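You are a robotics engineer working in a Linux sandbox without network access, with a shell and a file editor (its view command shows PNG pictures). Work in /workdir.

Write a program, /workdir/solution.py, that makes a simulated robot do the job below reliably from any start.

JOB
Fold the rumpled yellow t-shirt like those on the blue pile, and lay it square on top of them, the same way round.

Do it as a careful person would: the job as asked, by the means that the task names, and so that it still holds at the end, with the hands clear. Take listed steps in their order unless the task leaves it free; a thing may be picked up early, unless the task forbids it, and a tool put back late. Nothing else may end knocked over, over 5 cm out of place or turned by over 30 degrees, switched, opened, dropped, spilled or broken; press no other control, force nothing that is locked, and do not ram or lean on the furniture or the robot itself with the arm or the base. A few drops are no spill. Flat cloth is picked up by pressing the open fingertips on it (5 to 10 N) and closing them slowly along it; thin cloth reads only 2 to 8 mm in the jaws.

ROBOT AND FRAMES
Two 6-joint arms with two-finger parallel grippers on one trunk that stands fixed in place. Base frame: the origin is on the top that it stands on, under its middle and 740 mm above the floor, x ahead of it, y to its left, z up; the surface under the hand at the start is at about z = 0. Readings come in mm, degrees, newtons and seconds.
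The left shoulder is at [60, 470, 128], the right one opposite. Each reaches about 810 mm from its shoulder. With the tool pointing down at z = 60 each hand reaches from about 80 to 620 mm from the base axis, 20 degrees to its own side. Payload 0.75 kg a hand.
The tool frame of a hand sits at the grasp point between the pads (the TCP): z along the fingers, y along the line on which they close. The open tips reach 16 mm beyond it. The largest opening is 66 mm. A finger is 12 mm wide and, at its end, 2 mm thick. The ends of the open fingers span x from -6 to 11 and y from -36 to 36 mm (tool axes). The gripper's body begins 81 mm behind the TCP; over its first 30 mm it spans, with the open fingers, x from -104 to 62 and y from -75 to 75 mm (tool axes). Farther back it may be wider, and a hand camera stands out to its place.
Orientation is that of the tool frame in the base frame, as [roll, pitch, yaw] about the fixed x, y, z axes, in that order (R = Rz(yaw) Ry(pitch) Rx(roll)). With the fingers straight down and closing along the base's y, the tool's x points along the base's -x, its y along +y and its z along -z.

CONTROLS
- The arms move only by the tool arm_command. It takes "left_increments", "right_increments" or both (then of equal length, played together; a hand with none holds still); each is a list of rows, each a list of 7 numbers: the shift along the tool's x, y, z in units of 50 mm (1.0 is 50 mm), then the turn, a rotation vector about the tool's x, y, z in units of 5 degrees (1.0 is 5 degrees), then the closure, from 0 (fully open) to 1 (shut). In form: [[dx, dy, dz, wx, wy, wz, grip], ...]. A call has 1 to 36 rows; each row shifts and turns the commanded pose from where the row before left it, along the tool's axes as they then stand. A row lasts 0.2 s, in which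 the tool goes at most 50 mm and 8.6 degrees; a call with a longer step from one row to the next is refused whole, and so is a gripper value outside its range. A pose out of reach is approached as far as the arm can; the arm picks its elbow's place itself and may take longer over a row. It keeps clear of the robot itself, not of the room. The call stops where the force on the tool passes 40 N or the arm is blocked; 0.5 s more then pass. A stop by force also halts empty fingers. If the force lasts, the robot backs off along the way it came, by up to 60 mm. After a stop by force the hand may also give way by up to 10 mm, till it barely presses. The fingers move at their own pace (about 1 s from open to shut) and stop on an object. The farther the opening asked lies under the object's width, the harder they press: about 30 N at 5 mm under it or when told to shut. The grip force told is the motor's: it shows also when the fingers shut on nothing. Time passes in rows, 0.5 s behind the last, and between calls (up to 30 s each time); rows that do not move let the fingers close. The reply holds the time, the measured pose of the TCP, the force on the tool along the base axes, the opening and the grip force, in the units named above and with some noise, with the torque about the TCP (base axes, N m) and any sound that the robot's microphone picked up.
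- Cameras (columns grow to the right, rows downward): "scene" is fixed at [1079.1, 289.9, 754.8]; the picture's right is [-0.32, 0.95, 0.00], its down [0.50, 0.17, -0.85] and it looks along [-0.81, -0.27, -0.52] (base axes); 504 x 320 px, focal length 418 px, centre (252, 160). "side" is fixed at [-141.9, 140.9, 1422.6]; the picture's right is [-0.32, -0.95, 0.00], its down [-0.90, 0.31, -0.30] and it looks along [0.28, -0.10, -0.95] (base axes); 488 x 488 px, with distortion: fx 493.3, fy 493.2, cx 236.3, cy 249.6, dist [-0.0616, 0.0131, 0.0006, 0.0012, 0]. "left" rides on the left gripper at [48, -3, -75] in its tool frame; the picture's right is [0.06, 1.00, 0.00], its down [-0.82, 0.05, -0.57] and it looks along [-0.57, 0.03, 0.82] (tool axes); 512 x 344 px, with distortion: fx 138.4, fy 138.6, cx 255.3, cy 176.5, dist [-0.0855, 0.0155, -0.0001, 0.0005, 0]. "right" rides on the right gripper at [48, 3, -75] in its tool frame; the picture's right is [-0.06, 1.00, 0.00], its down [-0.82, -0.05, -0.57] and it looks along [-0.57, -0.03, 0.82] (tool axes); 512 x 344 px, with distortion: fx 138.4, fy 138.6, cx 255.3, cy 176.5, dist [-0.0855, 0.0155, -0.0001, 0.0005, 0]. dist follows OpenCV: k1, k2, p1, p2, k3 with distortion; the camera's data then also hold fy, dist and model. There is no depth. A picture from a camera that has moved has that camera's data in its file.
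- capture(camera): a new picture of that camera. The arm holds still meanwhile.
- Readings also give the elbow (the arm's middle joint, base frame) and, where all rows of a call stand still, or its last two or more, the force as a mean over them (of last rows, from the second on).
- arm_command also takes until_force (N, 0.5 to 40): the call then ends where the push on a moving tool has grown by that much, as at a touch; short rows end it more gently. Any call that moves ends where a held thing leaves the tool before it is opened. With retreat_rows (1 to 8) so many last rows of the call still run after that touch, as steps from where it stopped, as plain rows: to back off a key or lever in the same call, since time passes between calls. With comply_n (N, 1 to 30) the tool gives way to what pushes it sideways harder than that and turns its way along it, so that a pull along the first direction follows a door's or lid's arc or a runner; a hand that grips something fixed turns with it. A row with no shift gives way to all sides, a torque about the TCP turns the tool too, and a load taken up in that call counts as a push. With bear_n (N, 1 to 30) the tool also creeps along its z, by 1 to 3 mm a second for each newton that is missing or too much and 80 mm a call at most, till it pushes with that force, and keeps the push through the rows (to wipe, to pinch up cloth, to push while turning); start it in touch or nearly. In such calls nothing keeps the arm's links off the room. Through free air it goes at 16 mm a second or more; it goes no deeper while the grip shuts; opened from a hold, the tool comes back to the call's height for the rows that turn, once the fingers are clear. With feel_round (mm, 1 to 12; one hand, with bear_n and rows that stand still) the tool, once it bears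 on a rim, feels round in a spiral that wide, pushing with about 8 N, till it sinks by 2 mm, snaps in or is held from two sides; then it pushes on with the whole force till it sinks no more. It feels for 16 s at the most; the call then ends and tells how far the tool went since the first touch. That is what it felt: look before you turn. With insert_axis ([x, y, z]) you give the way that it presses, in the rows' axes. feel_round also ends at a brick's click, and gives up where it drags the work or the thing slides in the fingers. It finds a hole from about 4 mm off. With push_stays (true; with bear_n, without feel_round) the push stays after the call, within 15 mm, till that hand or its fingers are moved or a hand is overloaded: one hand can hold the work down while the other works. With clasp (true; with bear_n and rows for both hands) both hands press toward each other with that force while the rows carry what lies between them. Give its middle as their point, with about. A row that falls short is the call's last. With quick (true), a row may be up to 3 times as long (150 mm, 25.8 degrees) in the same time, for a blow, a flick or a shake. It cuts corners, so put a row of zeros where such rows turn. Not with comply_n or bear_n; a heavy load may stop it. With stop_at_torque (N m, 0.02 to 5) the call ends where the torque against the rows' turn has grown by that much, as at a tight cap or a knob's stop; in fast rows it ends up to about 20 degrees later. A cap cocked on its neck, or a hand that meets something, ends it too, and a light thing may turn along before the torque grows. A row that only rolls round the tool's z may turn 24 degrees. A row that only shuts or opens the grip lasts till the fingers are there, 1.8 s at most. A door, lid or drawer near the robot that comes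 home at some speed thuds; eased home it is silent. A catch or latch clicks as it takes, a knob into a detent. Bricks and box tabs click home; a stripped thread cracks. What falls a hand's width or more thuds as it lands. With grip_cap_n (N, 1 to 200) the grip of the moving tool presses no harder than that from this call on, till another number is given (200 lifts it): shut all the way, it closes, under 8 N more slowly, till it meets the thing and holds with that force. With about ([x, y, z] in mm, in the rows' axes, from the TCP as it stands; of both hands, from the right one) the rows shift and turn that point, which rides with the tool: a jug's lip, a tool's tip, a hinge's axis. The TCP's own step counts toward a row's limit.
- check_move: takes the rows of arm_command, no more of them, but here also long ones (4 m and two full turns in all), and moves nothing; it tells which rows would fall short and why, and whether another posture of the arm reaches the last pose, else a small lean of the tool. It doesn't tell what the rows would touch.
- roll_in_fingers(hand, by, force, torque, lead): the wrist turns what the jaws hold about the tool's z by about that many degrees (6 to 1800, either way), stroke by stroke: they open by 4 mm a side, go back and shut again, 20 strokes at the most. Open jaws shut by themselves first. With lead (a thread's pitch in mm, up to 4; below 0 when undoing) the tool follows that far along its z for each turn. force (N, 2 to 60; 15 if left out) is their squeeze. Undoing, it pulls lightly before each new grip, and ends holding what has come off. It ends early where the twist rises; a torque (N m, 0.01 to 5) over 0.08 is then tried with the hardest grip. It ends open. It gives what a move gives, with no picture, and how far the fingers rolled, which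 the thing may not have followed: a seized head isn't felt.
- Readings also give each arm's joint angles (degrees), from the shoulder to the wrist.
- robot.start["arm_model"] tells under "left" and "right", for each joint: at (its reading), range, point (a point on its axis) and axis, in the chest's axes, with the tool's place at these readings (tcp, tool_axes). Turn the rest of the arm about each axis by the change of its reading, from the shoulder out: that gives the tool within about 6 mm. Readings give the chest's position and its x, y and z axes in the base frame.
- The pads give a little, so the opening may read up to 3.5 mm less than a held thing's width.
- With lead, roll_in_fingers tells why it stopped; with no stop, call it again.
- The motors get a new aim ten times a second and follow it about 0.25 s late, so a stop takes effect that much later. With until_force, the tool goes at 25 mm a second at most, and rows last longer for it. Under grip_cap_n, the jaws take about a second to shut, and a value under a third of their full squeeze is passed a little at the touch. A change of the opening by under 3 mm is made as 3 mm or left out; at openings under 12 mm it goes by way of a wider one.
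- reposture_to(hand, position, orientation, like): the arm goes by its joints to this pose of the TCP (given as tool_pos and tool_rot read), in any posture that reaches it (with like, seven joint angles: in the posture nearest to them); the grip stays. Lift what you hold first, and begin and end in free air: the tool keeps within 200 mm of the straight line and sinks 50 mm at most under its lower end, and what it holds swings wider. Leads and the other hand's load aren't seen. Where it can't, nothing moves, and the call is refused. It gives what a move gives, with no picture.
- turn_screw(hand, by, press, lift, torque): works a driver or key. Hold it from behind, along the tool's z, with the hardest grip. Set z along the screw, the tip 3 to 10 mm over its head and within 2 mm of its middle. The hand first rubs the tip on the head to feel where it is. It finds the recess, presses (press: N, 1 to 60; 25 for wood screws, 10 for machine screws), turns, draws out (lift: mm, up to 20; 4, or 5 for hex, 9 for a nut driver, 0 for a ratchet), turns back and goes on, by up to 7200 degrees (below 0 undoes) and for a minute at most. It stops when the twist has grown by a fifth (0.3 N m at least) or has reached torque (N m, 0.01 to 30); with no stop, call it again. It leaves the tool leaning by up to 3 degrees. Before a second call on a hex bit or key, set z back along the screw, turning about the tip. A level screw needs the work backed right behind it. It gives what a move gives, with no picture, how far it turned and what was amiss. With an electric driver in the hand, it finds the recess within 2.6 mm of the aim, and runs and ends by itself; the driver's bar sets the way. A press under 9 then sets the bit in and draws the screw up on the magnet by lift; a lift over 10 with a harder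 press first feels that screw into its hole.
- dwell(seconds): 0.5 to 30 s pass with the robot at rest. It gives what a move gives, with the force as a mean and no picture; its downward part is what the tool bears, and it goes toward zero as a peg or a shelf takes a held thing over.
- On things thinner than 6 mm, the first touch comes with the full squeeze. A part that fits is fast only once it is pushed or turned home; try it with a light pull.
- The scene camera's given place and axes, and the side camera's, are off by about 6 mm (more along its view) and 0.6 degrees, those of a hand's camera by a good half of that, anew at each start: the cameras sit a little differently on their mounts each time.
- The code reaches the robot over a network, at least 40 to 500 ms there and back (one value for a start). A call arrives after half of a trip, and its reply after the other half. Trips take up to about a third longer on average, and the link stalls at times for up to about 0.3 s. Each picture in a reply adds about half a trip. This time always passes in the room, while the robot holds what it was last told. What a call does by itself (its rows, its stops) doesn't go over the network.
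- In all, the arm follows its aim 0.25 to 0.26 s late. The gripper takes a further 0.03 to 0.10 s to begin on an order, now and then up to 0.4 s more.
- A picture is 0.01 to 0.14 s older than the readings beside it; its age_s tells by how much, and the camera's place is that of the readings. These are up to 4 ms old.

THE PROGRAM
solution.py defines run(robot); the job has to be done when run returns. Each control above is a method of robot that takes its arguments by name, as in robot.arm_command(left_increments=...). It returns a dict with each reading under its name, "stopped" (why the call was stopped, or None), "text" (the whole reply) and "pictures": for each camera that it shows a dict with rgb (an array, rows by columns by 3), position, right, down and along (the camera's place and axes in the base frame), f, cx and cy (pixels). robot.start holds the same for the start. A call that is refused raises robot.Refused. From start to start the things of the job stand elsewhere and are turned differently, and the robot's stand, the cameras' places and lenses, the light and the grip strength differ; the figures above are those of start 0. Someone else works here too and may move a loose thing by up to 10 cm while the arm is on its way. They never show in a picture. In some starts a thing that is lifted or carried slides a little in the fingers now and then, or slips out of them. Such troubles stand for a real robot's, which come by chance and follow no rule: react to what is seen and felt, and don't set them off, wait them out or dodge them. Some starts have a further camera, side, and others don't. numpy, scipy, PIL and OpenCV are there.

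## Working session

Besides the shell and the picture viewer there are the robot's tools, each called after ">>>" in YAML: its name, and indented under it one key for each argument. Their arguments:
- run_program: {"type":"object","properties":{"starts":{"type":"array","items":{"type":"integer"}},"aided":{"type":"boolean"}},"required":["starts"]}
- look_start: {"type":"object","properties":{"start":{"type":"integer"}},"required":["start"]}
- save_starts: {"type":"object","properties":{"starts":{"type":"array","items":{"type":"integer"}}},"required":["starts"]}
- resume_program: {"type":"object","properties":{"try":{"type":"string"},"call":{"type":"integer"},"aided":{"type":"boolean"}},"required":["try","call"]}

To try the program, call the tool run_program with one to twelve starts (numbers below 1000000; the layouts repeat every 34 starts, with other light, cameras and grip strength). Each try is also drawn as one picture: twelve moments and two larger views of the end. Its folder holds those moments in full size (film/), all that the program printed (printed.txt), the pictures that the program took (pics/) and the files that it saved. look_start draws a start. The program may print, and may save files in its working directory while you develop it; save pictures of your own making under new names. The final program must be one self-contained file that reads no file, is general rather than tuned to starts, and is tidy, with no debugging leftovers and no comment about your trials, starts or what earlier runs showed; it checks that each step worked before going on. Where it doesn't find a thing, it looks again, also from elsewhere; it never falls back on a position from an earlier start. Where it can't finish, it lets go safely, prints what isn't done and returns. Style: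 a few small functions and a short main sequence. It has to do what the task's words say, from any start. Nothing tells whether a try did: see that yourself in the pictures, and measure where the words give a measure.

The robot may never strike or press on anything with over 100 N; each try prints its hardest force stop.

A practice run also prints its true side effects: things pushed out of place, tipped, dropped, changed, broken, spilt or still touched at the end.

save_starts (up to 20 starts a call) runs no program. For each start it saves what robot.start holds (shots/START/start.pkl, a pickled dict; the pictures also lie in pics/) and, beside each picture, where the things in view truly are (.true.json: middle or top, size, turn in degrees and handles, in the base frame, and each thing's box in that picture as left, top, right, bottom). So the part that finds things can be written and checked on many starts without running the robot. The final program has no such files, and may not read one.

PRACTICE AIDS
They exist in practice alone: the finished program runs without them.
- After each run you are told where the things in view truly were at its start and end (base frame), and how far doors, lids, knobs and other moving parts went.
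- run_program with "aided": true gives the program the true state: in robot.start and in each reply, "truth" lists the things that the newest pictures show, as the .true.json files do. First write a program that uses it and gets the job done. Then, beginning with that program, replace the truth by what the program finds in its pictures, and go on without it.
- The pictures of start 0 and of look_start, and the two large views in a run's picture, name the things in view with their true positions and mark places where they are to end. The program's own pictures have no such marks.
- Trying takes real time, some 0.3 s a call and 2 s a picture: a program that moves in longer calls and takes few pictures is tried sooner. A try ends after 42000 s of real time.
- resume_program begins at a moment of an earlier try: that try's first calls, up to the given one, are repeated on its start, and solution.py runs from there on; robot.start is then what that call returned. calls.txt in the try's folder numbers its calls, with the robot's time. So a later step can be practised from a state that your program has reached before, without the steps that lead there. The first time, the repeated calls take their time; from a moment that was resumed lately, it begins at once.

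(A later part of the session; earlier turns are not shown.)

```bash
cd /workdir && wc -l dev/*.py solution.py && cat dev/p0_dev.py dev/p7_stack.py dev/p8_main.py
```

```text
   229 dev/base.py
   227 dev/base0.py
    87 dev/common.py
    12 dev/e31.py
    37 dev/e32.py
    34 dev/e35.py
    21 dev/e36.py
    51 dev/e38.py
    44 dev/e39.py
    51 dev/e41.py
    91 dev/exp1.py
    21 dev/exp10.py
    22 dev/exp11.py
    24 dev/exp12.py
    17 dev/exp13.py
    14 dev/exp14.py
    14 dev/exp15.py
    17 dev/exp16.py
    22 dev/exp17.py
    18 dev/exp18.py
    47 dev/exp2.py
   179 dev/exp3.py
    87 dev/exp4.py
    87 dev/exp5.py
    32 dev/exp6.py
    89 dev/exp7.py
     5 dev/exp8.py
    14 dev/exp9.py
    31 dev/log.py
    61 dev/p0_dev.py
   199 dev/p1_arms.py
   141 dev/p2_sight.py
   160 dev/p3_room.py
    92 dev/p4_grip.py
   237 dev/p5_spread.py
    42 dev/p6_fold.py
   167 dev/p7_stack.py
    38 dev/p8_main.py
     1 dev/resumed.py
     7 dev/resumed119.py
  1137 solution.py
  3906 total
import os as _os, time as _time, json as _json, traceback as _tb
import numpy as np, cv2
_T0 = _time.time()
_LOG = open("log.txt", "a")
START = int(_os.getcwd().split("start")[-1].split("_")[0]) if "start" in _os.getcwd() else -1
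RESUMED = False
_N = [0]; TRUTH = {}; LAST = [None, None]; _MOS = [None, None]
def log(*a):
    print("[%5.0f]" % (_time.time() - _T0), *a, file=_LOG, flush=True)
def note_truth(r):
    for x in r.get("truth", []) or []:
        if "yellow" in x["name"]: TRUTH["shirt"] = x
        if "blue" in x["name"] and x["centre"][2] > 20: TRUTH["pile"] = x
        if "blue" in x["name"] and x["centre"][2] < 20: TRUTH["lower"] = x["centre"][:2] + [x["yaw"]]
    return r
def log_reading(r, aim, hands):
    note_truth(r)
    s = "t=%.1f" % r["t"]
    for h in hands:
        s += " | %s %s e%s w%.1f F%s" % (h[0], np.round(r[h + "_tool_pos"]).astype(int).tolist(), np.round(np.array(r[h + "_tool_pos"]) - aim[h][0]).astype(int).tolist(), r[h + "_gripper_width"], np.round(r[h + "_wrist_force"]).astype(int).tolist())
    extra = [l for l in r["text"].split("\n") if l and not l.startswith(("t:", "left_", "right_", "chest", "left joints", "right joints", "stops so"))]
    log(s, r["stopped"] or "", [e for e in extra if e != r["stopped"]] or "")
def save(tag, rgb):
    _N[0] += 1; log("saved", _N[0], tag)
    cv2.imwrite("d%03d_%s.jpg" % (_N[0], tag), np.ascontiguousarray(rgb[..., ::-1]), [cv2.IMWRITE_JPEG_QUALITY, 92])
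def mark(img, xy, col=(255, 0, 0), r=4):
    cv2.circle(img, tuple(int(v) for v in np.round(to_cell(np.asarray(xy)[:2]))), r, col, 1, cv2.LINE_AA)
def draw(img, poly, col):
    cv2.polylines(img, [np.round(to_cell(poly)).astype(np.int32)], True, col, 1)
def mark_truth(img):
    t = TRUTH.get("shirt")
    if t:
        for p, c in zip(t["own_corners"] + [t["neck"]], [(0, 0, 255), (0, 160, 255), (255, 0, 255), (160, 0, 160), (0, 0, 0)]):
            mark(img, p, c, 2); mark(img, p, c, 1)
        log("truth", t["own_corners"], t["neck"], t.get("lies_open"), t.get("top_z"))
def rgb_of(view):
    return np.ascontiguousarray(np.clip(view.top * 190, 0, 255).astype(np.uint8) * (view.sharpness > 0)[..., None])
def merge_picture(view, shift, votes, k):
    img = np.dstack([moved(c, shift) for c in np.moveaxis(rgb_of(view), 2, 0)]).astype(np.uint8)
    good = moved((view.known | grown(blob(view.yellow), 0)) & (view.sharpness > 0), shift) > 0
    if k: img = np.where((good & ~_MOS[1])[..., None], img, _MOS[0]); good |= _MOS[1]; log("merged", k, shift)
    _MOS[:] = img, good
    return img
def show_shirt(tag, points=(), poly=None, text=""):
    img = np.ascontiguousarray(LAST[0]).copy(); mark_truth(img)
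    for p in points: mark(img, p, (255, 0, 0), 5)
    if poly is not None: draw(img, poly, (0, 110, 0))
    img = img[70:370, 90:470].copy(); cv2.putText(img, text, (4, 292), 0, 0.6, (255, 0, 0), 2); save(tag, img)
def show_sight(view, mask, shift, pose):
    img = rgb_of(view); draw(img, outline(mask) + shift, (0, 110, 0)); mark_truth(img); p = pose[:2] + shift
    for s in (1, -1): mark(img, p + s * 22 * direction(pose[3] + 90), (255, 0, 0), 2)
    c, r = np.round(to_cell(p)).astype(int); img = np.pad(img, ((60, 60), (60, 60), (0, 0)))
    save("sight", cv2.resize(img[r:r + 120, c:c + 120], None, fx=2, fy=2, interpolation=cv2.INTER_CUBIC))
def snap(arms, tag):
    save(tag, arms.picture("scene")["rgb"]); t = TRUTH.get("shirt")
    if t: log("truth", t["own_corners"], t["neck"], t.get("lies_open"), t.get("top_z"))
P = dict(inset=18, turn=0, gap=40, span=315, drop=0)
VIEW = [None]
def show_laid(tag, view, frame):
    uu = np.dstack(np.meshgrid(np.arange(150, -150, -1.0), np.arange(140, -140, -1.0), indexing="ij")); c = to_cell(frame.origin + uu @ frame.axes).astype(np.float32)
    im = cv2.remap(rgb_of(view), c[..., 0], c[..., 1], cv2.INTER_CUBIC); cv2.rectangle(im, (140 - 88, 150 - 106), (140 + 88, 150 + 106), (255, 0, 0), 1); save(tag, im)


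def pushing_frame(pile, goal):
    """The place at the pile's edge, heading into it, from which a push through its middle takes it to a goal."""
    way = unit(pile.local(goal))
    return Frame(pile(-way / np.max(np.abs(way) / (PILE[0] + 11))), pile.angle + 90 * round(heading(way) / 90))


def push_pile(arms, pile, goal, lean):
    """One push, with two fingertips against the lowest shirt."""
    push, way = pushing_frame(pile, goal), goal - pile.origin
    hand = min(HANDS, key=lambda h: radius(h, push.origin + way / 2))
    ahead = azimuth(hand, push.origin + way / 2)
    yaw = ahead + wrap(push.angle - ahead, 180)

    def behind(back, z, share=0):
        return {hand: leaning(at(push(-back, 0) + share * way, z, yaw, gap=OPENING), push.angle, lean)}

    drive(arms, {**PARK, **behind(45, 200)}, behind(45, 115))
    if arms.move(behind(45, 45), behind(32, 10), speed=70) and arms.measured(hand)[0][2] < 42:
        for share in np.linspace(0, 1, int(np.linalg.norm(way) / 110) + 2):
            if not arms.move(behind(0, 10, share), speed=90):
                break
    back = -30 * push.axes[0]
    arms.move({hand: arms.shifted(hand, *back, 12)}, {hand: arms.shifted(hand, *back, 125)}, speed=120)


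def slide_pile(arms, room, goal, lean):
    """Slides the pile to a goal, pushing from one side only."""
    side = pushing_frame(room.pile, goal).angle if np.linalg.norm(goal - room.pile.origin) > 30 else None
    for _ in range(3):
        if side is None or (goal - room.pile.origin) @ direction(side) < 28 or abs(wrap(pushing_frame(room.pile, goal).angle - side)) > 45:
            break
        push_pile(arms, room.pile, goal, lean)
        room.find_pile(goal)
    if np.linalg.norm(goal - room.pile.origin) > 50:
        raise Trouble("the pile could not be slid into place")


def laying_place(room, packet):
    """A place, clear of the folded shirt, to which one push takes the pile and at which both hands can lay that on it."""
    ways = np.array([step * direction(side + slant) for step in range(0, 381, 10) for side in range(0, 360, 90) for slant in range(-18, 19, 6)])
    places = Frame(room.pile(ways), room.pile.angle)
    effort = np.minimum(*strains(*((places(u, 72), places(u, -72), limit) for u, limit in ((-150, 650), (150, 690)))))
    for corner in PILE:
        effort += np.maximum(130 - np.linalg.norm(places(corner), axis=1), 0) ** 2
        effort += 9 * np.maximum(150 - np.abs(packet.local(places(corner))).max(1), 0) ** 2
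    return places.origin[np.argmin(0.1 * effort + np.abs(ways).sum(1))]


def folded_shirt(arms, near, z):
    """The mask, frame and size of the folded shirt near a frame, seen from above."""
    middle = near.origin
    for _ in range(3):
        view = look_at(arms, middle, 290, z)
        mask = blob(view.yellow & (view.sharpness > 0) & (distance(middle) < 300))
        if not mask.any():
            break
        frame, size = box(mask, near.angle)
        LAST[:] = [rgb_of(view), mask]; VIEW[:] = [view]  # dev
        if np.linalg.norm(frame.origin - middle) < 35:
            return mask, frame, size, GRID[view.red & mask]
        middle = frame.origin
    raise Trouble("the folded shirt was not found")


def hand_error(arms, room, hand, yaw):
    """How far from its noted place this hand, turned so, finds the flag printed on the pile."""
    flag = room.pile(FLAG)
    for _ in range(3):
        pose = at(flag, PILE_TOP, yaw)
        drive(arms, {**PARK, hand: backed(hand, pose, 150, 18)}, {hand: backed(hand, pose, 70, 18)})
        view = look(arms, hand, PILE_TOP)
        seen = GRID[opened(view.red, 3) & (view.sharpness > 0) & (distance(flag) < 75)]
        if len(seen) < 40:
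            break
        flag = seen.mean(0)
        log("flag", hand, (flag - room.pile(FLAG)).round(), len(seen))  # dev
        if np.linalg.norm(flag - pose[:2]) < 15:
            return flag - room.pile(FLAG)
    raise Trouble("the pile is not where it was seen")


def fold_grips(room, mask, frame, size, inset):
    """Poses that straddle the fold at both ends, such that each hand can turn on to the pile."""
    turn, poses = wrap(room.pile.angle + 180 - frame.angle), {}
    for hand, side in zip(share_out((room.pile(0, -82), room.pile(0, 82), 600)), (1, -1)):
        across = side * (edge(mask, frame, 28 - size[0] / 2, side) - 20)
        point = frame(inset - edge(mask, Frame(frame.origin, frame.angle + 90), across, 1), across)
        ahead = azimuth(hand, point) + wrap(frame.angle + 90 - azimuth(hand, point), 180)
        yaw = min(ahead + np.array([-180, 0, 180]), key=lambda y: max(abs(y - azimuth(hand, point)), abs(y + turn - azimuth(hand, room.pile.origin))))
        poses[hand] = leaning(leaning(at(point, 9, yaw), frame.angle - 90 * side, 17), frame.angle, 15)
    return poses


def straddle(arms, mask, poses):
    """Grips the fold; whether both hands have all its layers."""
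    poses = sight(arms, mask, poses, 14)
    drive(arms, {h: backed(h, poses[h], 40, gap=48) for h in HANDS}, {**{h: backed(h, poses[h], 0, gap=48) for h in HANDS}, "speed": 70})
    arms.move({**{h: arms.shifted(h) for h in HANDS}, "rows": 3}, bear_n=8)
    arms.move({**{h: arms.shifted(h, dz=-5, gap=0) for h in HANDS}, "rows": 3}, {"rows": 2})
    log("straddled", {h: arms.gap(h) for h in HANDS})  # dev
    return min(arms.gap(h) for h in HANDS) > 4.5


def lay_on_pile(arms, room, packet, size, grips, errors):
    """Lifts the folded shirt by its fold and lays it on the pile, turned over so that the collar shows."""
    turn, start = wrap(room.pile.angle + 180 - packet.angle), dict(arms.way)

    def held(point, z, share, lean=0):
        frame, poses = Frame(point, packet.angle + share * turn), {}
        for h in HANDS:
            across = packet.local(grips[h][:2])[1]
            place = frame(0, 1.05 * across) + (1 - share) * (start[h] - grips[h])[:2] + share * errors[h]
            pose = leaning(at(place, z, grips[h][3] + share * turn), frame.angle - 90 * np.sign(across), 17)
            poses[h] = leaning(pose, room.pile.angle, lean)
        return poses

    end, length = 19 - size[0] / 2, size[0] - 12
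    lifted, over = packet(92 - size[0] / 2, 0), room.pile(end + length + 40, 0)
    drive(arms, held(packet(32 - size[0] / 2, 0), 80, 0), held(lifted, 180, 0), held(lifted, 285, 0), speed=170)
    drive(arms, *(held(lifted + share * (over - lifted), 285, share) for share in np.linspace(0.1, 1, 10)), speed=150)
    path = length * np.array([(1.19, 0.85), (1.1, 0.74), (0.6, 0.55), (0.22, 0.28), (0, 0.1)])
    drive(arms, *(held(room.pile(end + u, 0), PILE_TOP + z, 1, max(35 - 0.2 * u, 0)) for u, z in path), speed=130)
    release(arms, HANDS, 36)


def carry_to_pile(arms, room, packet):
    errors = None
    for inset in (12, 16, 20):
        mask, packet, size, _ = folded_shirt(arms, packet, 16)
        show_laid("packet", VIEW[0], packet)  # dev
        log("packet", size.round(), packet.origin.round(), packet.angle)  # dev
        if not (180 < size[0] < 250 and 150 < size[1] < 220):
            raise Trouble("the shirt did not stay folded")
        grips, turn = fold_grips(room, mask, packet, size, inset), wrap(room.pile.angle + 180 - packet.angle)
        errors = errors or {h: hand_error(arms, room, h, grips[h][3] + turn) for h in (room.sleeve_hand, room.hem_hand)}
        if straddle(arms, mask, grips):
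            return lay_on_pile(arms, room, packet, size, grips, errors)
        release(arms, HANDS)
    raise Trouble("the folded shirt could not be gripped")


def check_laid(arms, room):
    """The shirt has to lie on the pile with its front up and its edges near the pile's."""
    mask, _, _, flag = folded_shirt(arms, room.pile, PILE_TOP + 17)
    points = room.pile.local(outline(mask))
    beyond = np.array([points.max(0), -points.min(0)]) - PILE[0]
    show_laid("laid", VIEW[0], room.pile)  # dev
    log("laid", beyond.T.round().tolist(), room.pile.local(flag.mean(0)).round() if len(flag) else None, TRUTH)  # dev
    if len(flag) < 40 or max(np.abs(beyond).max(), np.abs(beyond.sum(0)).max()) > 30:
        raise Trouble("the shirt does not lie neatly on the pile")


def stack(arms, room, packet):
    """Brings the pile within reach of both hands, lays the folded shirt on it and slides it back."""
    home = room.find_pile(room.pile.origin).origin
    try:
        slide_pile(arms, room, laying_place(room, packet), 8)
        carry_to_pile(arms, room, packet)
        check_laid(arms, room)
    except Trouble:
        let_go(arms, room)
        room.find_pile(room.pile.origin)
        raise
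    finally:
        slide_pile(arms, room, home, 35)


TIME_LIMIT = 900
TIME_LIMIT = 290  # dev


def let_go(arms, room):
    """Sets down what the hands still hold, on free table, and opens them."""
    shut = [h for h in HANDS if arms.way[h][6] < 20]
    holding = [h for h in shut if arms.gap(h) > 0.6]
    if len(holding) == 1 and arms.way[holding[0]][2] > 100:
        hand = holding[0]
        spot = room.plan([0], CORNERS * 120, lambda f: strain(hand, f.origin, 480) + strain(OTHER[hand], f.origin, 600)).origin
        arms.move({OTHER[hand]: PARK[OTHER[hand]], hand: at(spot, 480, azimuth(hand, spot))}, {hand: at(spot, 70, azimuth(hand, spot))})
    elif holding:
        arms.move({h: arms.shifted(h, dz=min(0, 70 - arms.way[h][2])) for h in holding})
    if shut:
        release(arms, shut, OPENING)


def run(robot):
    arms, room, problem = Arms(robot), None, "time ran out"
    while arms.reading["t"] < TIME_LIMIT:
        try:
            room = room or Room(arms)
            shirt, frame = spread_out(arms, room)
            fold_side(arms, room, shirt, frame)
            stack(arms, room, fold_hem(arms, room, frame.angle))
            problem = None
            break
        except (Trouble, robot.Refused) as trouble:
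            problem = trouble
            log("TROUBLE", trouble)  # dev
            let_go(arms, room)
            if "neatly" in str(trouble) or "folded" in str(trouble): break  # dev
    arms.move(PARK)
    snap(arms, "end")  # dev
    print("Not done: %s." % problem if problem else "The shirt is folded and lies on the pile.")
```

```bash
cd /workdir && cat dev/p1_arms.py dev/p4_grip.py
```

```text
import cv2
import numpy as np
from scipy import ndimage
from scipy.spatial import ConvexHull
from scipy.spatial.transform import Rotation

cv2.setNumThreads(1)
HANDS = ("left", "right")
OTHER = {"left": "right", "right": "left"}
SIDE = {"left": 1, "right": -1}
SHOULDER = {h: np.array([60.0, 470.0 * SIDE[h], 128.0]) for h in HANDS}
UPPER_ARM, FOREARM, HAND = 306.0, 300.0, 216.0
DOWN = Rotation.from_euler("y", 180, degrees=True)
OPENING = 66.0
TIP = 16.0
BODY = np.array([(-95, 0, -108, 28), (-50, 0, -125, 28), (0, 50, -95, 26), (0, -50, -95, 26),
                 (45, 0, -80, 20), (0, 0, -145, 40), (0, 0, -200, 42)], float)
MAST_ROOM, BASE_ROOM = np.array([20, 30, 36, 36, 36, 36, 36]), 98


class Trouble(Exception):
    """A step did not work."""


def unit(v):
    v = np.asarray(v, float)
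    return v / (np.linalg.norm(v) + 1e-9)


def heading(v):
    return np.degrees(np.arctan2(v[1], v[0]))


def direction(angle):
    return np.array([np.cos(np.radians(angle)), np.sin(np.radians(angle))])


def wrap(angle, period=360):
    return (angle + period / 2) % period - period / 2


def azimuth(hand, p):
    return heading(np.asarray(p[:2]) - SHOULDER[hand][:2])


def radius(hand, p):
    return np.linalg.norm(np.asarray(p)[..., :2] - SHOULDER[hand][:2], axis=-1)


def reachable(hand, p, axis):
    """Whether the fingertips get to p with the fingers along axis (one or many)."""
    wrist = p - HAND * axis - SHOULDER[hand]
    span = np.linalg.norm(wrist, axis=-1)
    flat = np.linalg.norm(wrist[..., :2], axis=-1)
    bend = np.arccos(np.clip((span ** 2 + FOREARM ** 2 - UPPER_ARM ** 2) / (2 * span * FOREARM), -1, 1))
    rise = np.arctan2(wrist[..., 2], flat) - bend
    outward = (axis[..., :2] * wrist[..., :2]).sum(-1) / flat
    fold = np.degrees(np.arccos(np.clip(np.cos(rise) * outward + np.sin(rise) * axis[..., 2], -1, 1)))
    return (span < 588) & (fold < 116)


def attitude(hand, pose):
    """Tool orientation for pose = (x, y, z, yaw, pitch, roll): clear of mast and arm base, leant out as reach needs."""
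    inner, from_mast = -SIDE[hand], max(np.linalg.norm(pose[:2]), 60)
    most = 180 + inner * heading(pose) - np.degrees(np.arcsin(55 / from_mast)) + 2 * max(from_mast - 140, 0)
    pose = np.r_[pose[:3], inner * min(inner * pose[3], most), pose[4:]]
    hinge = np.append(direction(azimuth(hand, pose) - 90), 0)
    leans = Rotation.from_rotvec(np.arange(0, 125, 0.5)[:, None] * hinge, degrees=True)
    post, room = (SHOULDER[hand][:2], BASE_ROOM) if pose[1] * SIDE[hand] > 210 else (np.zeros(2), MAST_ROOM)
    for away in range(0, 50, 2):
        turn = Rotation.from_euler("ZYX", leaning(pose, heading(post - pose[:2]), away)[3:6] * [1, -1, 1], degrees=True) * DOWN
        good = reachable(hand, pose[:3], leans.apply(turn.apply([0, 0, 1])))
        turn = leans[int(good.argmax())] * turn
        body = pose[:3] + turn.apply(BODY[:, :3] - [0, 0, TIP])
        if good.any() and (np.linalg.norm(body[:, :2] - post, axis=1) - BODY[:, 3] > room).all():
            return turn
    raise Trouble("the %s hand cannot reach %s" % (hand, np.round(pose[:3])))


def at(xy, z, yaw, pitch=0.0, roll=0.0, gap=0.0):
    return np.array([xy[0], xy[1], z, yaw, pitch, roll, gap], float)


def leaning(pose, toward, angle):
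    """The pose with its fingers leant toward a heading."""
    return pose + np.r_[0, 0, 0, 0, angle * direction(toward - pose[3]), 0]


def room_between(places):
    """Millimetres between the bodies of the two hands."""
    left, right = (places[h][0] + places[h][1].apply(BODY[:, :3]) for h in HANDS)
    return (np.linalg.norm(left[:, None] - right, axis=2) - BODY[:, 3:] - BODY[:, 3]).min()


class Arms:
    """Drives both hands through waypoints (x, y, z, yaw, pitch, roll, gap)."""

    def __init__(self, robot):
        self.robot, self.reading = robot, robot.start
        self.aim, self.way = {}, {}
        for hand in HANDS:
            self.resync(hand)

    def measured(self, hand):
        return (np.array(self.reading[hand + "_tool_pos"], float),
                Rotation.from_euler("xyz", self.reading[hand + "_tool_rot"], degrees=True))

    def gap(self, hand):
        return self.reading[hand + "_gripper_width"]

    def resync(self, hand):
        p, turn = self.aim[hand] = self.measured(hand)
        yaw, pitch, roll = (turn * DOWN.inv()).as_euler("ZYX", degrees=True)
        gap = self.way[hand][6] if hand in self.way else (self.gap(hand) if self.gap(hand) > 14 else 0)
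        tip = p + turn.apply([0, 0, TIP])
        self.way[hand] = at(tip, tip[2], yaw, -pitch, roll, gap)

    def track(self, steps, speed, spin):
        """Rows of poses for the hands that move, as long as the robot allows."""
        hands = [h for h in HANDS if any(h in s for s in steps)]
        way, last, rows = dict(self.way), dict(self.aim), []
        for step in steps:
            goal = {h: np.asarray(step.get(h, way[h]), float) for h in hands}
            pace = step.get("speed", speed) * 0.2
            size = max(max(np.linalg.norm((goal[h] - way[h])[:3]), 5 * np.abs(goal[h] - way[h])[3:6].max()) for h in hands)
            shares = np.linspace(0, 1, int(size / 25) + 2)
            cost, before = [0.0], last
            for share in shares[1:]:
                now = self.places({h: way[h] + share * (goal[h] - way[h]) for h in hands})
                cost.append(cost[-1] + 1e-6 + max(max(np.linalg.norm(now[h][0] - before[h][0]) / pace,
                            np.degrees((before[h][1].inv() * now[h][1]).magnitude()) / spin) for h in hands))
                before = now
            count = max(int(np.ceil(cost[-1])), step.get("rows", 1))
            for share in np.interp(np.arange(1, count + 1) / count * cost[-1], cost, shares):
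                between = {h: way[h] + share * (goal[h] - way[h]) for h in hands}
                last = self.places(between)
                rows.append((between, last))
            way.update(goal)
        return hands, rows

    def places(self, ways):
        """The tools' positions and orientations at the waypoints, leant apart where the hands would meet."""
        both = {**self.way, **ways}
        for lean in range(45):
            turns = {h: attitude(h, leaning(way, heading(both[OTHER[h]] - way), lean)) for h, way in ways.items()}
            places = {h: (ways[h][:3] - turn.apply([0, 0, TIP]), turn) for h, turn in turns.items()}
            if room_between({**self.aim, **places}) > 18:
                return places
        raise Trouble("the hands would meet")

    def move(self, *steps, speed=230, **options):
        """Plays the steps ({hand: waypoint}); False if the robot stopped on the way."""
        quick = 3 if options.get("quick") else 1
        hands, rows = self.track(steps, speed, 7.5 * quick)
        increments = {h: [] for h in hands}
        aim = dict(self.aim)
        for way, poses in rows:
            spins = {h: (aim[h][1].inv() * poses[h][1]).as_rotvec(degrees=True) for h in hands}
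            shifts = {h: poses[h][0] - aim[h][0] for h in hands}
            parts = int(max(max(np.linalg.norm(spins[h]) / 8.5, np.linalg.norm(shifts[h]) / 49.5) for h in hands) / quick) + 1
            for h in hands:
                for k in range(parts):
                    frame = aim[h][1] * Rotation.from_rotvec(spins[h] * k / parts, degrees=True)
                    row = np.r_[frame.inv().apply(shifts[h]) / 50 / parts, spins[h] / 5 / parts,
                                np.clip(1 - way[h][6] / OPENING, 0, 1)]
                    increments[h].append(row.tolist())
            aim.update(poses)
        for first in range(0, len(increments[hands[0]]), 36):
            chunk = {h + "_increments": increments[h][first:first + 36] for h in hands}
            self.reading = self.robot.arm_command(**chunk, **options)
            log_reading(self.reading, aim, hands)  # dev
            if self.reading["stopped"]:
                for h in hands:
                    self.way[h][6] = OPENING * (1 - chunk[h + "_increments"][0][6])
                    self.resync(h)
                return False
        self.aim = aim
        self.way.update(rows[-1][0])
        arrived = True
        for h in hands:
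            error = self.measured(h)[0] - aim[h][0]
            if "bear_n" in options:
                self.aim[h] = (aim[h][0] + [0, 0, error[2] - 4], aim[h][1])
            elif np.linalg.norm(error) > 45:
                self.resync(h)
                arrived = False
            else:
                self.aim[h] = (aim[h][0] + 0.6 * error, aim[h][1])
        return arrived

    def shifted(self, hand, dx=0.0, dy=0.0, dz=0.0, gap=None):
        way = self.way[hand] + [dx, dy, dz, 0, 0, 0, 0]
        way[6] = way[6] if gap is None else gap
        return way

    def picture(self, camera):
        reply = self.robot.capture(camera=camera)
        note_truth(reply)  # dev
        return reply["pictures"][camera]


def grip_pose(hand, point, closing, z=0.0):
    """The least turned and leant pose that sets both fingertips level at a point."""
    base = azimuth(hand, point)
    wanted = wrap(closing - 90 - base, 180)
    options = [(abs(wanted) * (1 - share) + 0.5 * pitch, base + wanted * share, pitch)
               for share in np.linspace(0, 1, 10) for pitch in range(0, 50, 2)]
    for _, yaw, pitch in sorted(options):
        axis = np.append(direction(yaw) * np.sin(np.radians(pitch)), -np.cos(np.radians(pitch)))
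        if reachable(hand, np.append(point + 6 * direction(base), z + 12), axis):
            return at(point, z, yaw, pitch)
    raise Trouble("a part of the shirt lies out of reach")


def backed(hand, pose, back, ahead=0.0, gap=OPENING):
    """The pose drawn back along its fingers and moved toward where its camera looks."""
    point = pose[:3] - attitude(hand, pose).apply([ahead, 0, back])
    point[:2] *= max(1, (20 + back) / np.linalg.norm(point[:2]))
    return np.r_[point, pose[3:6], gap]


def drive(arms, *steps, speed=220, **options):
    """Moves, and checks that the hands got there and that the shut ones still hold the shirt."""
    holding = [h for h in HANDS if arms.way[h][6] == 0]
    if not arms.move(*steps, speed=speed, **options):
        raise Trouble("a hand was held up")
    if any(arms.gap(h) < 0.6 for h in holding):
        raise Trouble("the shirt slipped out")


def sight(arms, mask, poses, z):
    """Corrects grip poses by what each hand's camera sees from just above them."""
    shifts = {h: np.zeros(2) for h in poses}
    for _ in range(3):
        aimed = {h: poses[h] + np.r_[shifts[h], np.zeros(5)] for h in poses}
        drive(arms, {h: backed(h, aimed[h], 105, 18) for h in poses})
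        before = dict(shifts)
        for h in poses:
            view = look(arms, h, z)
            shifts[h] = shifts[h] + refine(view, view.yellow, moved(mask, shifts[h]) > 0, aimed[h][:2])
            show_sight(view, mask, shifts[h], poses[h])  # dev
        if all(np.linalg.norm(shifts[h] - before[h]) < 30 for h in poses):
            break
    log("sight", shifts)  # dev
    return {h: poses[h] + np.r_[shifts[h], np.zeros(5)] for h in poses}


def close_on(arms, poses, gap, **press):
    """Sets the open fingertips on the cloth and closes them along it."""
    drive(arms, {h: backed(h, poses[h], 45, gap=gap) for h in poses}, {**{h: backed(h, poses[h], 2, gap=gap) for h in poses}, "speed": 70})
    arms.move({**{h: arms.shifted(h) for h in poses}, "rows": 2}, {h: arms.shifted(h, gap=0) for h in poses}, **press)
    log("closed", {h: arms.gap(h) for h in poses})  # dev


def pinch(arms, mask, poses, gap=50, least=0.8):
    """Pinches the shirt at each hand's pose; a hand that misses tries again, wider, farther in and rolled a little."""
    inside = GRID[mask]
    for roll in (4, -8, 4, 0):
        close_on(arms, sight(arms, mask, poses, 3 + max(p[2] for p in poses.values())), gap, bear_n=7)
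        missed = [h for h in poses if not least < arms.gap(h) < 25]
        if not missed:
            return
        release(arms, missed)
        poses, gap = {h: poses[h] + np.r_[5 * inward(inside, poses[h][:2]), 0, 0, 0, roll, 0] for h in missed}, gap + 6
    raise Trouble("the shirt could not be pinched")


def release(arms, hands, gap=40):
    arms.move({h: arms.shifted(h, gap=gap) for h in hands}, {h: backed(h, arms.way[h], 40, gap=gap) for h in hands},
              {h: backed(h, arms.shifted(h, dz=60), 70, gap=gap) for h in hands})


def inward(inside, point):
    return unit(inside[np.linalg.norm(inside - point, axis=1) < 55].mean(0) - point)


def extreme(mask, toward, near=(0, 0), within=np.inf):
    """The outline's farthest point along a heading."""
    points = outline(mask)
    return points[np.argmax(points @ direction(toward) - 3 * np.maximum(np.linalg.norm(points - near, axis=1) - within, 0))]


def pinch_tip(arms, mask, hand, tip):
    way = inward(GRID[mask], tip)
    pinch(arms, mask, {hand: grip_pose(hand, tip + 18 * way, heading(way))}, 46)


def pinch_edge(arms, mask, corners):
    """Takes an edge by its two corners, the jaws closing across it."""
    across = heading(corners["left"] - corners["right"]) + 90
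    pinch(arms, mask, {h: grip_pose(h, c + 18 * inward(GRID[mask], c), across) for h, c in corners.items()}, 40)
```

```bash
cd /workdir && cat dev/p2_sight.py dev/p3_room.py
```

```text
CELL = 2.5
X_TOP, Y_LEFT = 800.0, 700.0
GRID = np.dstack(np.meshgrid(np.arange(X_TOP, -200, -CELL), np.arange(Y_LEFT, -700, -CELL), indexing="ij")).astype(np.float32)


class Frame:
    """A place and heading on the table: frame(u, v) lies u along the heading and v to its left."""

    def __init__(self, origin, angle=0.0):
        self.origin, self.angle = np.asarray(origin, float), angle
        self.axes = np.array([direction(angle), direction(angle + 90)])

    def __call__(self, *uv):
        return self.origin + np.squeeze(np.asarray(uv, float)) @ self.axes

    def local(self, points):
        return (points - self.origin) @ self.axes.T


def to_cell(xy):
    xy = np.asarray(xy, float)
    return np.stack([(Y_LEFT - xy[..., 1]) / CELL, (X_TOP - xy[..., 0]) / CELL], -1)


def distance(point):
    return np.linalg.norm(GRID - np.float32(point), axis=2)


def disc(reach):
    size = 2 * int(reach / CELL) + 1
    return cv2.getStructuringElement(cv2.MORPH_ELLIPSE, (size, size))


def grown(mask, by):
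    return (cv2.dilate if by > 0 else cv2.erode)(mask.astype(np.uint8), disc(abs(by))) > 0


def opened(mask, by):
    return grown(grown(mask, -by), by)


def blob(mask):
    """The largest piece of a mask, without specks, cracks and holes."""
    labels = ndimage.label(opened(opened(opened(mask, 3), -8), 5))[0]
    return ndimage.binary_fill_holes(labels == 1 + np.bincount(labels.ravel(), minlength=2)[1:].argmax())


def depth(mask):
    """Millimetres inside the mask, negative outside."""
    inner, outer = (cv2.distanceTransform(m.astype(np.uint8), cv2.DIST_L2, 5) for m in (mask, ~mask))
    return (inner - outer) * CELL


def outline(mask):
    cells = max(cv2.findContours(mask.astype(np.uint8), cv2.RETR_EXTERNAL, cv2.CHAIN_APPROX_NONE)[0], key=len)[:, 0]
    return GRID[cells[:, 1], cells[:, 0]].astype(float)


def painted(polygon):
    return cv2.fillPoly(np.zeros(GRID.shape[:2], np.uint8), [np.round(to_cell(polygon) * 4).astype(np.int32)], 1, shift=2) > 0


def project(picture, z):
    """Pixels at which a picture shows the grid at height z; far outside for cells that it can't show."""
    points = np.dstack([GRID, np.full(GRID.shape[:2], z, np.float32)])
    rays = (points - np.float32(picture["position"])) @ np.float32([picture["right"], picture["down"], picture["along"]]).T
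    ahead = np.maximum(rays[..., 2], 1e-3)
    x, y = np.clip(rays[..., 0] / ahead, -9, 9), np.clip(rays[..., 1] / ahead, -9, 9)
    k1, k2, p1, p2, k3 = np.float32(picture.get("dist", np.zeros(5)))
    r2 = x * x + y * y
    gain = np.where(r2 < 6, 1 + r2 * (k1 + r2 * (k2 + r2 * k3)), 9)
    u = picture["cx"] + picture["f"] * (x * gain + 2 * p1 * x * y + p2 * (r2 + 2 * x * x))
    v = picture["cy"] + picture.get("fy", picture["f"]) * (y * gain + 2 * p2 * x * y + p1 * (r2 + 2 * y * y))
    return u.astype(np.float32), v.astype(np.float32)


class View:
    """A picture laid on the plane at height z and sorted by colour."""

    def __init__(self, picture, camera, z):
        u, v = project(picture, z)
        rgb = np.ascontiguousarray(picture["rgb"])
        free = (u > 1) & (u < rgb.shape[1] - 2) & (v > 1) & (v < rgb.shape[0] - 2)
        if camera in HANDS:
            aside = np.abs(u - picture["cx"])
            free &= (v < 138 + 0.14 * aside) | ((aside < 0.3 * v - 15) & (v < 230))
        (u_down, u_right), (v_down, v_right) = np.gradient(u), np.gradient(v)
        self.sharpness = np.abs(u_down * v_right - u_right * v_down) * grown(free, -3)
        top = cv2.remap(rgb, u, v, cv2.INTER_CUBIC).astype(np.float32) + 3
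        top /= self.table_colour(top)
        self.top = top  # dev
        r, g, b = np.moveaxis(top, 2, 0)
        self.light = top.min(2)
        tint = 1 - self.light / top.max(2)
        warmth = (np.minimum(r, g) - b) / top.max(2) * (g > 0.62 * r) * (g < 1.03 * r) * (r > 0.15)
        self.yellow = (warmth > 0.23) & grown(opened(warmth > 0.34, 3), 8)
        self.blue = (b > 1.6 * r) & (b > 1.15 * g) & (b > 0.35)
        self.red = (r > 1.7 * g) & (r > 1.5 * b) & (r > 0.45)
        self.green = (g > 1.2 * r) & (g > 1.05 * b) & (g > 0.25)
        other = ((self.light < 0.5) | (tint > 0.35)) & ~self.yellow & ~self.blue
        self.known = (self.sharpness > 0.04) & ~grown(opened(other, 8), 5)

    def table_colour(self, top):
        near = (self.sharpness > 0.04) & (distance((200, 0)) < 560)
        pale = near & (top.min(2) > 0.72 * top.max(2))
        if pale.sum() < 200:
            return np.float32(200)
        bright = top[pale][:, 1]
        weight = np.cumsum(np.minimum(self.sharpness[pale], 3)[bright.argsort()])
        level = np.sort(bright)[np.searchsorted(weight, 0.8 * weight[-1])]
        return np.median(top[pale][np.abs(bright / level - 1) < 0.1], axis=0)

    def votes(self, mask):
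        """+1 where the mask is, -1 where it isn't, 0 where the picture doesn't tell."""
        return (2 * mask.astype(np.float32) - 1) * self.known


def least_clash(votes, reference, slack):
    """The shift that makes one map of votes contradict another least, and in how many cells it then does."""
    room = int(slack / CELL)
    rows, columns = (slice(k.min(), k.max() + 1) for k in np.nonzero(votes))
    window = np.pad(reference, room)[rows.start:rows.stop + 2 * room, columns.start:columns.stop + 2 * room]
    shifts = np.dstack(np.mgrid[room:-room - 1:-1, room:-room - 1:-1]) * CELL
    clash = sum(cv2.matchTemplate(np.float32(window * s < 0), np.float32(votes[rows, columns] * s > 0), cv2.TM_CCORR) for s in (1, -1))
    best = np.unravel_index((clash + 0.04 * (shifts ** 2).sum(2)).argmin(), clash.shape)
    return shifts[best], clash[best]


def moved(image, shift):
    column, row = -np.round(np.asarray(shift)[::-1] / CELL)
    return cv2.warpAffine(np.float32(image), np.float32([[1, 0, column], [0, 1, row]]), image.shape[::-1])


def box(mask, along):
    """The middle, heading and sides of the rectangle round a mask whose length lies nearest to along."""
    points = outline(mask)
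    angle = along + wrap(cv2.minAreaRect(np.float32(points))[2] - along, 90)
    low, high = np.percentile(Frame((0, 0), angle).local(points), (6, 94), axis=0)
    return Frame(Frame((0, 0), angle)((low + high) / 2), angle), high - low + CELL


HALF_SHIRT = np.array([(0, 157), (259, 160), (245, 205), (330, 255), (388, 132), (423, 51), (406, 0)], float)
SHIRT = np.vstack([HALF_SHIRT, HALF_SHIRT[-2::-1] * [1, -1]])
CORNERS = np.array([(1, 1), (1, -1), (-1, -1), (-1, 1)], float)
PILE, PILE_TOP, FLAG = CORNERS * [106, 88], 41.0, (-3, -20)
PARK = {h: at((260, 480 * SIDE[h]), 250, 0, gap=OPENING) for h in HANDS}


def view_pose(hand, target, height):
    """A pose from which the hand's camera has the target in the middle of its free view."""
    yaw = azimuth(hand, target)
    for pitch in range(0, 60, 3):
        xy = np.asarray(target) - direction(yaw) * (height * np.tan(np.radians(pitch)) - 45)
        axis = np.append(direction(yaw) * np.sin(np.radians(pitch)), -np.cos(np.radians(pitch)))
        if reachable(hand, np.append(xy, height), axis) and radius(hand, xy) < 730 - height:
            break
    return at(xy, height, yaw, pitch, gap=OPENING)


def look(arms, camera, z):
    return View(arms.picture(camera), camera, z)


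def look_at(arms, target, height, z):
    """Looks at a place with the nearer hand, the other one parked."""
    hand = min(HANDS, key=lambda h: radius(h, target))
    arms.move({**PARK, hand: view_pose(hand, target, height)})
    return look(arms, hand, z)


def table_in(views):
    """The cells that most views show as table top, or as cloth lying on it."""
    votes = 0
    for view in views:
        covered = grown(opened(view.yellow | view.blue, 8), 30)
        votes += view.sharpness * np.where(covered, 0.3, view.votes(cv2.blur(view.light, (5, 5)) > 0.82))
    return blob(opened(blob(votes > 0), 70))


def pile_in(view, near, collar=None):
    """The pile's mask and frame, heading to its collar: the print's red flag is nearer to that than its green."""
    colours = view.blue | view.red | view.green | (view.yellow if collar is not None else False)
    top = blob(colours & (view.sharpness > 0) & (distance(near) < 240))
    red, green = (GRID[colour & grown(top, -5)] for colour in (view.red, view.green))
    if collar is None and min(len(red), len(green)) > 30:
        collar = heading(red.mean(0) - green.mean(0))
    if top.sum() * CELL ** 2 < 28000 or collar is None:
        return top, None
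    return top, box(top, collar)[0]


def refine(view, seen, mask, point, slack=60):
    """How far from where a mask has it a close view shows the part round a point."""
    votes = view.votes(seen) * (distance(point) < 110)
    if not (votes > 0).any():
        raise Trouble("the cloth is not where it was seen")
    return -least_clash(votes, np.where(mask, 1, -1), slack)[0]


class Room:
    """What is known of the table, and where on it the pile lies."""

    def __init__(self, arms):
        self.arms, self.pile = arms, None
        self.cameras = [c for c in ("side", "scene") if c in arms.robot.start["pictures"]]
        self.cameras = ["side", "scene"] if arms.robot.start["t"] > 0 else self.cameras  # dev
        self.cameras = self.cameras[-1:] if START % 2 == 0 else self.cameras  # dev
        views = [look(arms, c, 0) for c in self.cameras]
        for poses in ({h: at((300, 380 * SIDE[h]), 380, 0, 8, gap=OPENING) for h in HANDS},
                      {h: view_pose(h, (280, 130 * SIDE[h]), 380) for h in HANDS}):
            arms.move(poses)
            views += [look(arms, h, 0) for h in HANDS]
        self.table = table_in(views)
        blue = blob((sum(v.sharpness * v.votes(v.blue) for v in views) > 0) & self.table)
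        if not blue.any():
            raise Trouble("the blue pile was not found")
        self.find_pile(GRID[blue].mean(0))
        self.hem_hand, self.sleeve_hand = HANDS if self.pile.origin[1] > 0 else HANDS[::-1]
        self.far = SIDE[self.hem_hand]

    def find_pile(self, near):
        """Measures the pile from above."""
        collar = self.pile.angle if self.pile else None
        for height in (290, 330, 290):
            top, pile = pile_in(look_at(self.arms, near, height, PILE_TOP), near, collar)
            if pile and np.linalg.norm(pile.origin - near) < 35:
                log("pile", pile.origin.round(), round(pile.angle), TRUTH.get("pile", {}).get("centre"), TRUTH.get("pile", {}).get("yaw"), TRUTH.get("lower"))  # dev
                self.pile = pile
                return pile
            near = GRID[top].mean(0) if top.any() else near
        raise Trouble("the blue pile could not be measured")

    def crowding(self, points):
        """Squared millimetres by which points come too near the table's edge, the pile or the robot."""
        free = depth(self.table & ~painted(self.pile(PILE * 1.08)) & (distance((0, 0)) > 55))
        cells = np.moveaxis(to_cell(points)[..., ::-1], -1, 0)
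        return np.maximum(20 - ndimage.map_coordinates(free, cells, order=0, mode="nearest"), 0) ** 2

    def cost(self, frame, shape, effort):
        shape = np.asarray(shape, float)
        body = [shape.mean(0) + size * (p + share * (q - p) - shape.mean(0))
                for p, q in zip(shape, np.roll(shape, 1, 0)) for share in np.arange(0, 1, 45 / np.linalg.norm(q - p)) for size in (1, 0.7)]
        return self.crowding(np.array([frame(p) for p in body])).sum(0) + effort(frame)

    def plan(self, angles, shape, effort):
        """The frame that keeps a shape on free table and asks the least effort of the arms."""
        origins = GRID[::5, ::5].reshape(-1, 2)
        origins = origins[(origins[:, 0] > 0) & (origins[:, 0] < 600) & (np.abs(origins[:, 1]) < 420)]
        costs = np.array([self.cost(Frame(origins, a), shape, effort) + 2 * (a - np.mean(angles)) ** 2 for a in angles])
        turn, place = np.unravel_index(costs.argmin(), costs.shape)
        log("plan", origins[place], angles[turn], round(costs.min()))  # dev
        return Frame(origins[place], angles[turn])

    def find_shirt(self, z=3.0):
        """The shirt's mask, and whether its print shows; the hands look where the fixed cameras can't."""
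        self.arms.move(PARK)
        around = grown(self.table, 50)
        votes, unseen, printed = np.zeros(around.shape, np.float32), np.ones(around.shape, bool), np.zeros(around.shape, bool)
        places = [(280, 150), (280, -150), (150, 280), (150, -280)]
        view, cameras = look(self.arms, self.cameras[0], z), self.cameras[1:]
        for _ in range(7):
            new = view.votes(view.yellow) * around
            shift = least_clash(new, votes, 45)[0] if ((new > 0) & (votes > 0)).sum() > 800 else (0, 0)
            votes = np.where(votes != 0, votes, moved(new, shift))
            printed |= moved((view.red | view.green) & (view.sharpness > 0), shift) > 0
            picture = merge_picture(view, shift, votes, _)  # dev
            shirt = blob(votes > 0)
            hidden = opened(grown(shirt, 15) & ~shirt & (votes == 0) & unseen & around, 4)
            found = shirt.sum() * CELL ** 2 > 12000
            if found and hidden.sum() < 70:
                break
            if cameras:
                view = look(self.arms, cameras.pop(), z)
            elif found or places:
                target = GRID[hidden][np.argsort(GRID[hidden][:, 1])[hidden.sum() // 2]] if found else places.pop(0)
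                view = look_at(self.arms, target, 330, z)
                unseen &= (view.sharpness < 0.15) & (distance(target) > 60)
        if not found:
            raise Trouble("the yellow shirt was not found")
        LAST[:] = [picture, shirt]  # dev
        log("print", (opened(printed, 3) & grown(shirt, -10)).sum())  # dev
        return shirt, (opened(printed, 3) & grown(shirt, -10)).sum() > 50


def strain(hand, points, limit):
    """Squared millimetres by which points lie outside a hand's easy reach."""
    reach, x = radius(hand, points), points[..., 0]
    cramped = np.maximum(200 - reach, 0) + np.maximum(115 - np.where(points[..., 1] * SIDE[hand] < 0, x, np.linalg.norm(points, axis=-1)), 0)
    return np.maximum(reach - limit, 0) ** 2 + 9 * cramped ** 2 + np.maximum(30 - x, 0) ** 2 + 1e-3 * (reach - 450) ** 2


def strains(*pairs):
    """The effort of taking the pairs (first, second, limit) with left and right hand, and the other way round."""
    return [sum(strain(one, first, limit) + strain(OTHER[one], second, limit) for first, second, limit in pairs) for one in HANDS]


def share_out(*pairs):
    """The hands for the first and the second points of the pairs."""
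    return HANDS if np.argmin(strains(*pairs)) == 0 else HANDS[::-1]
```

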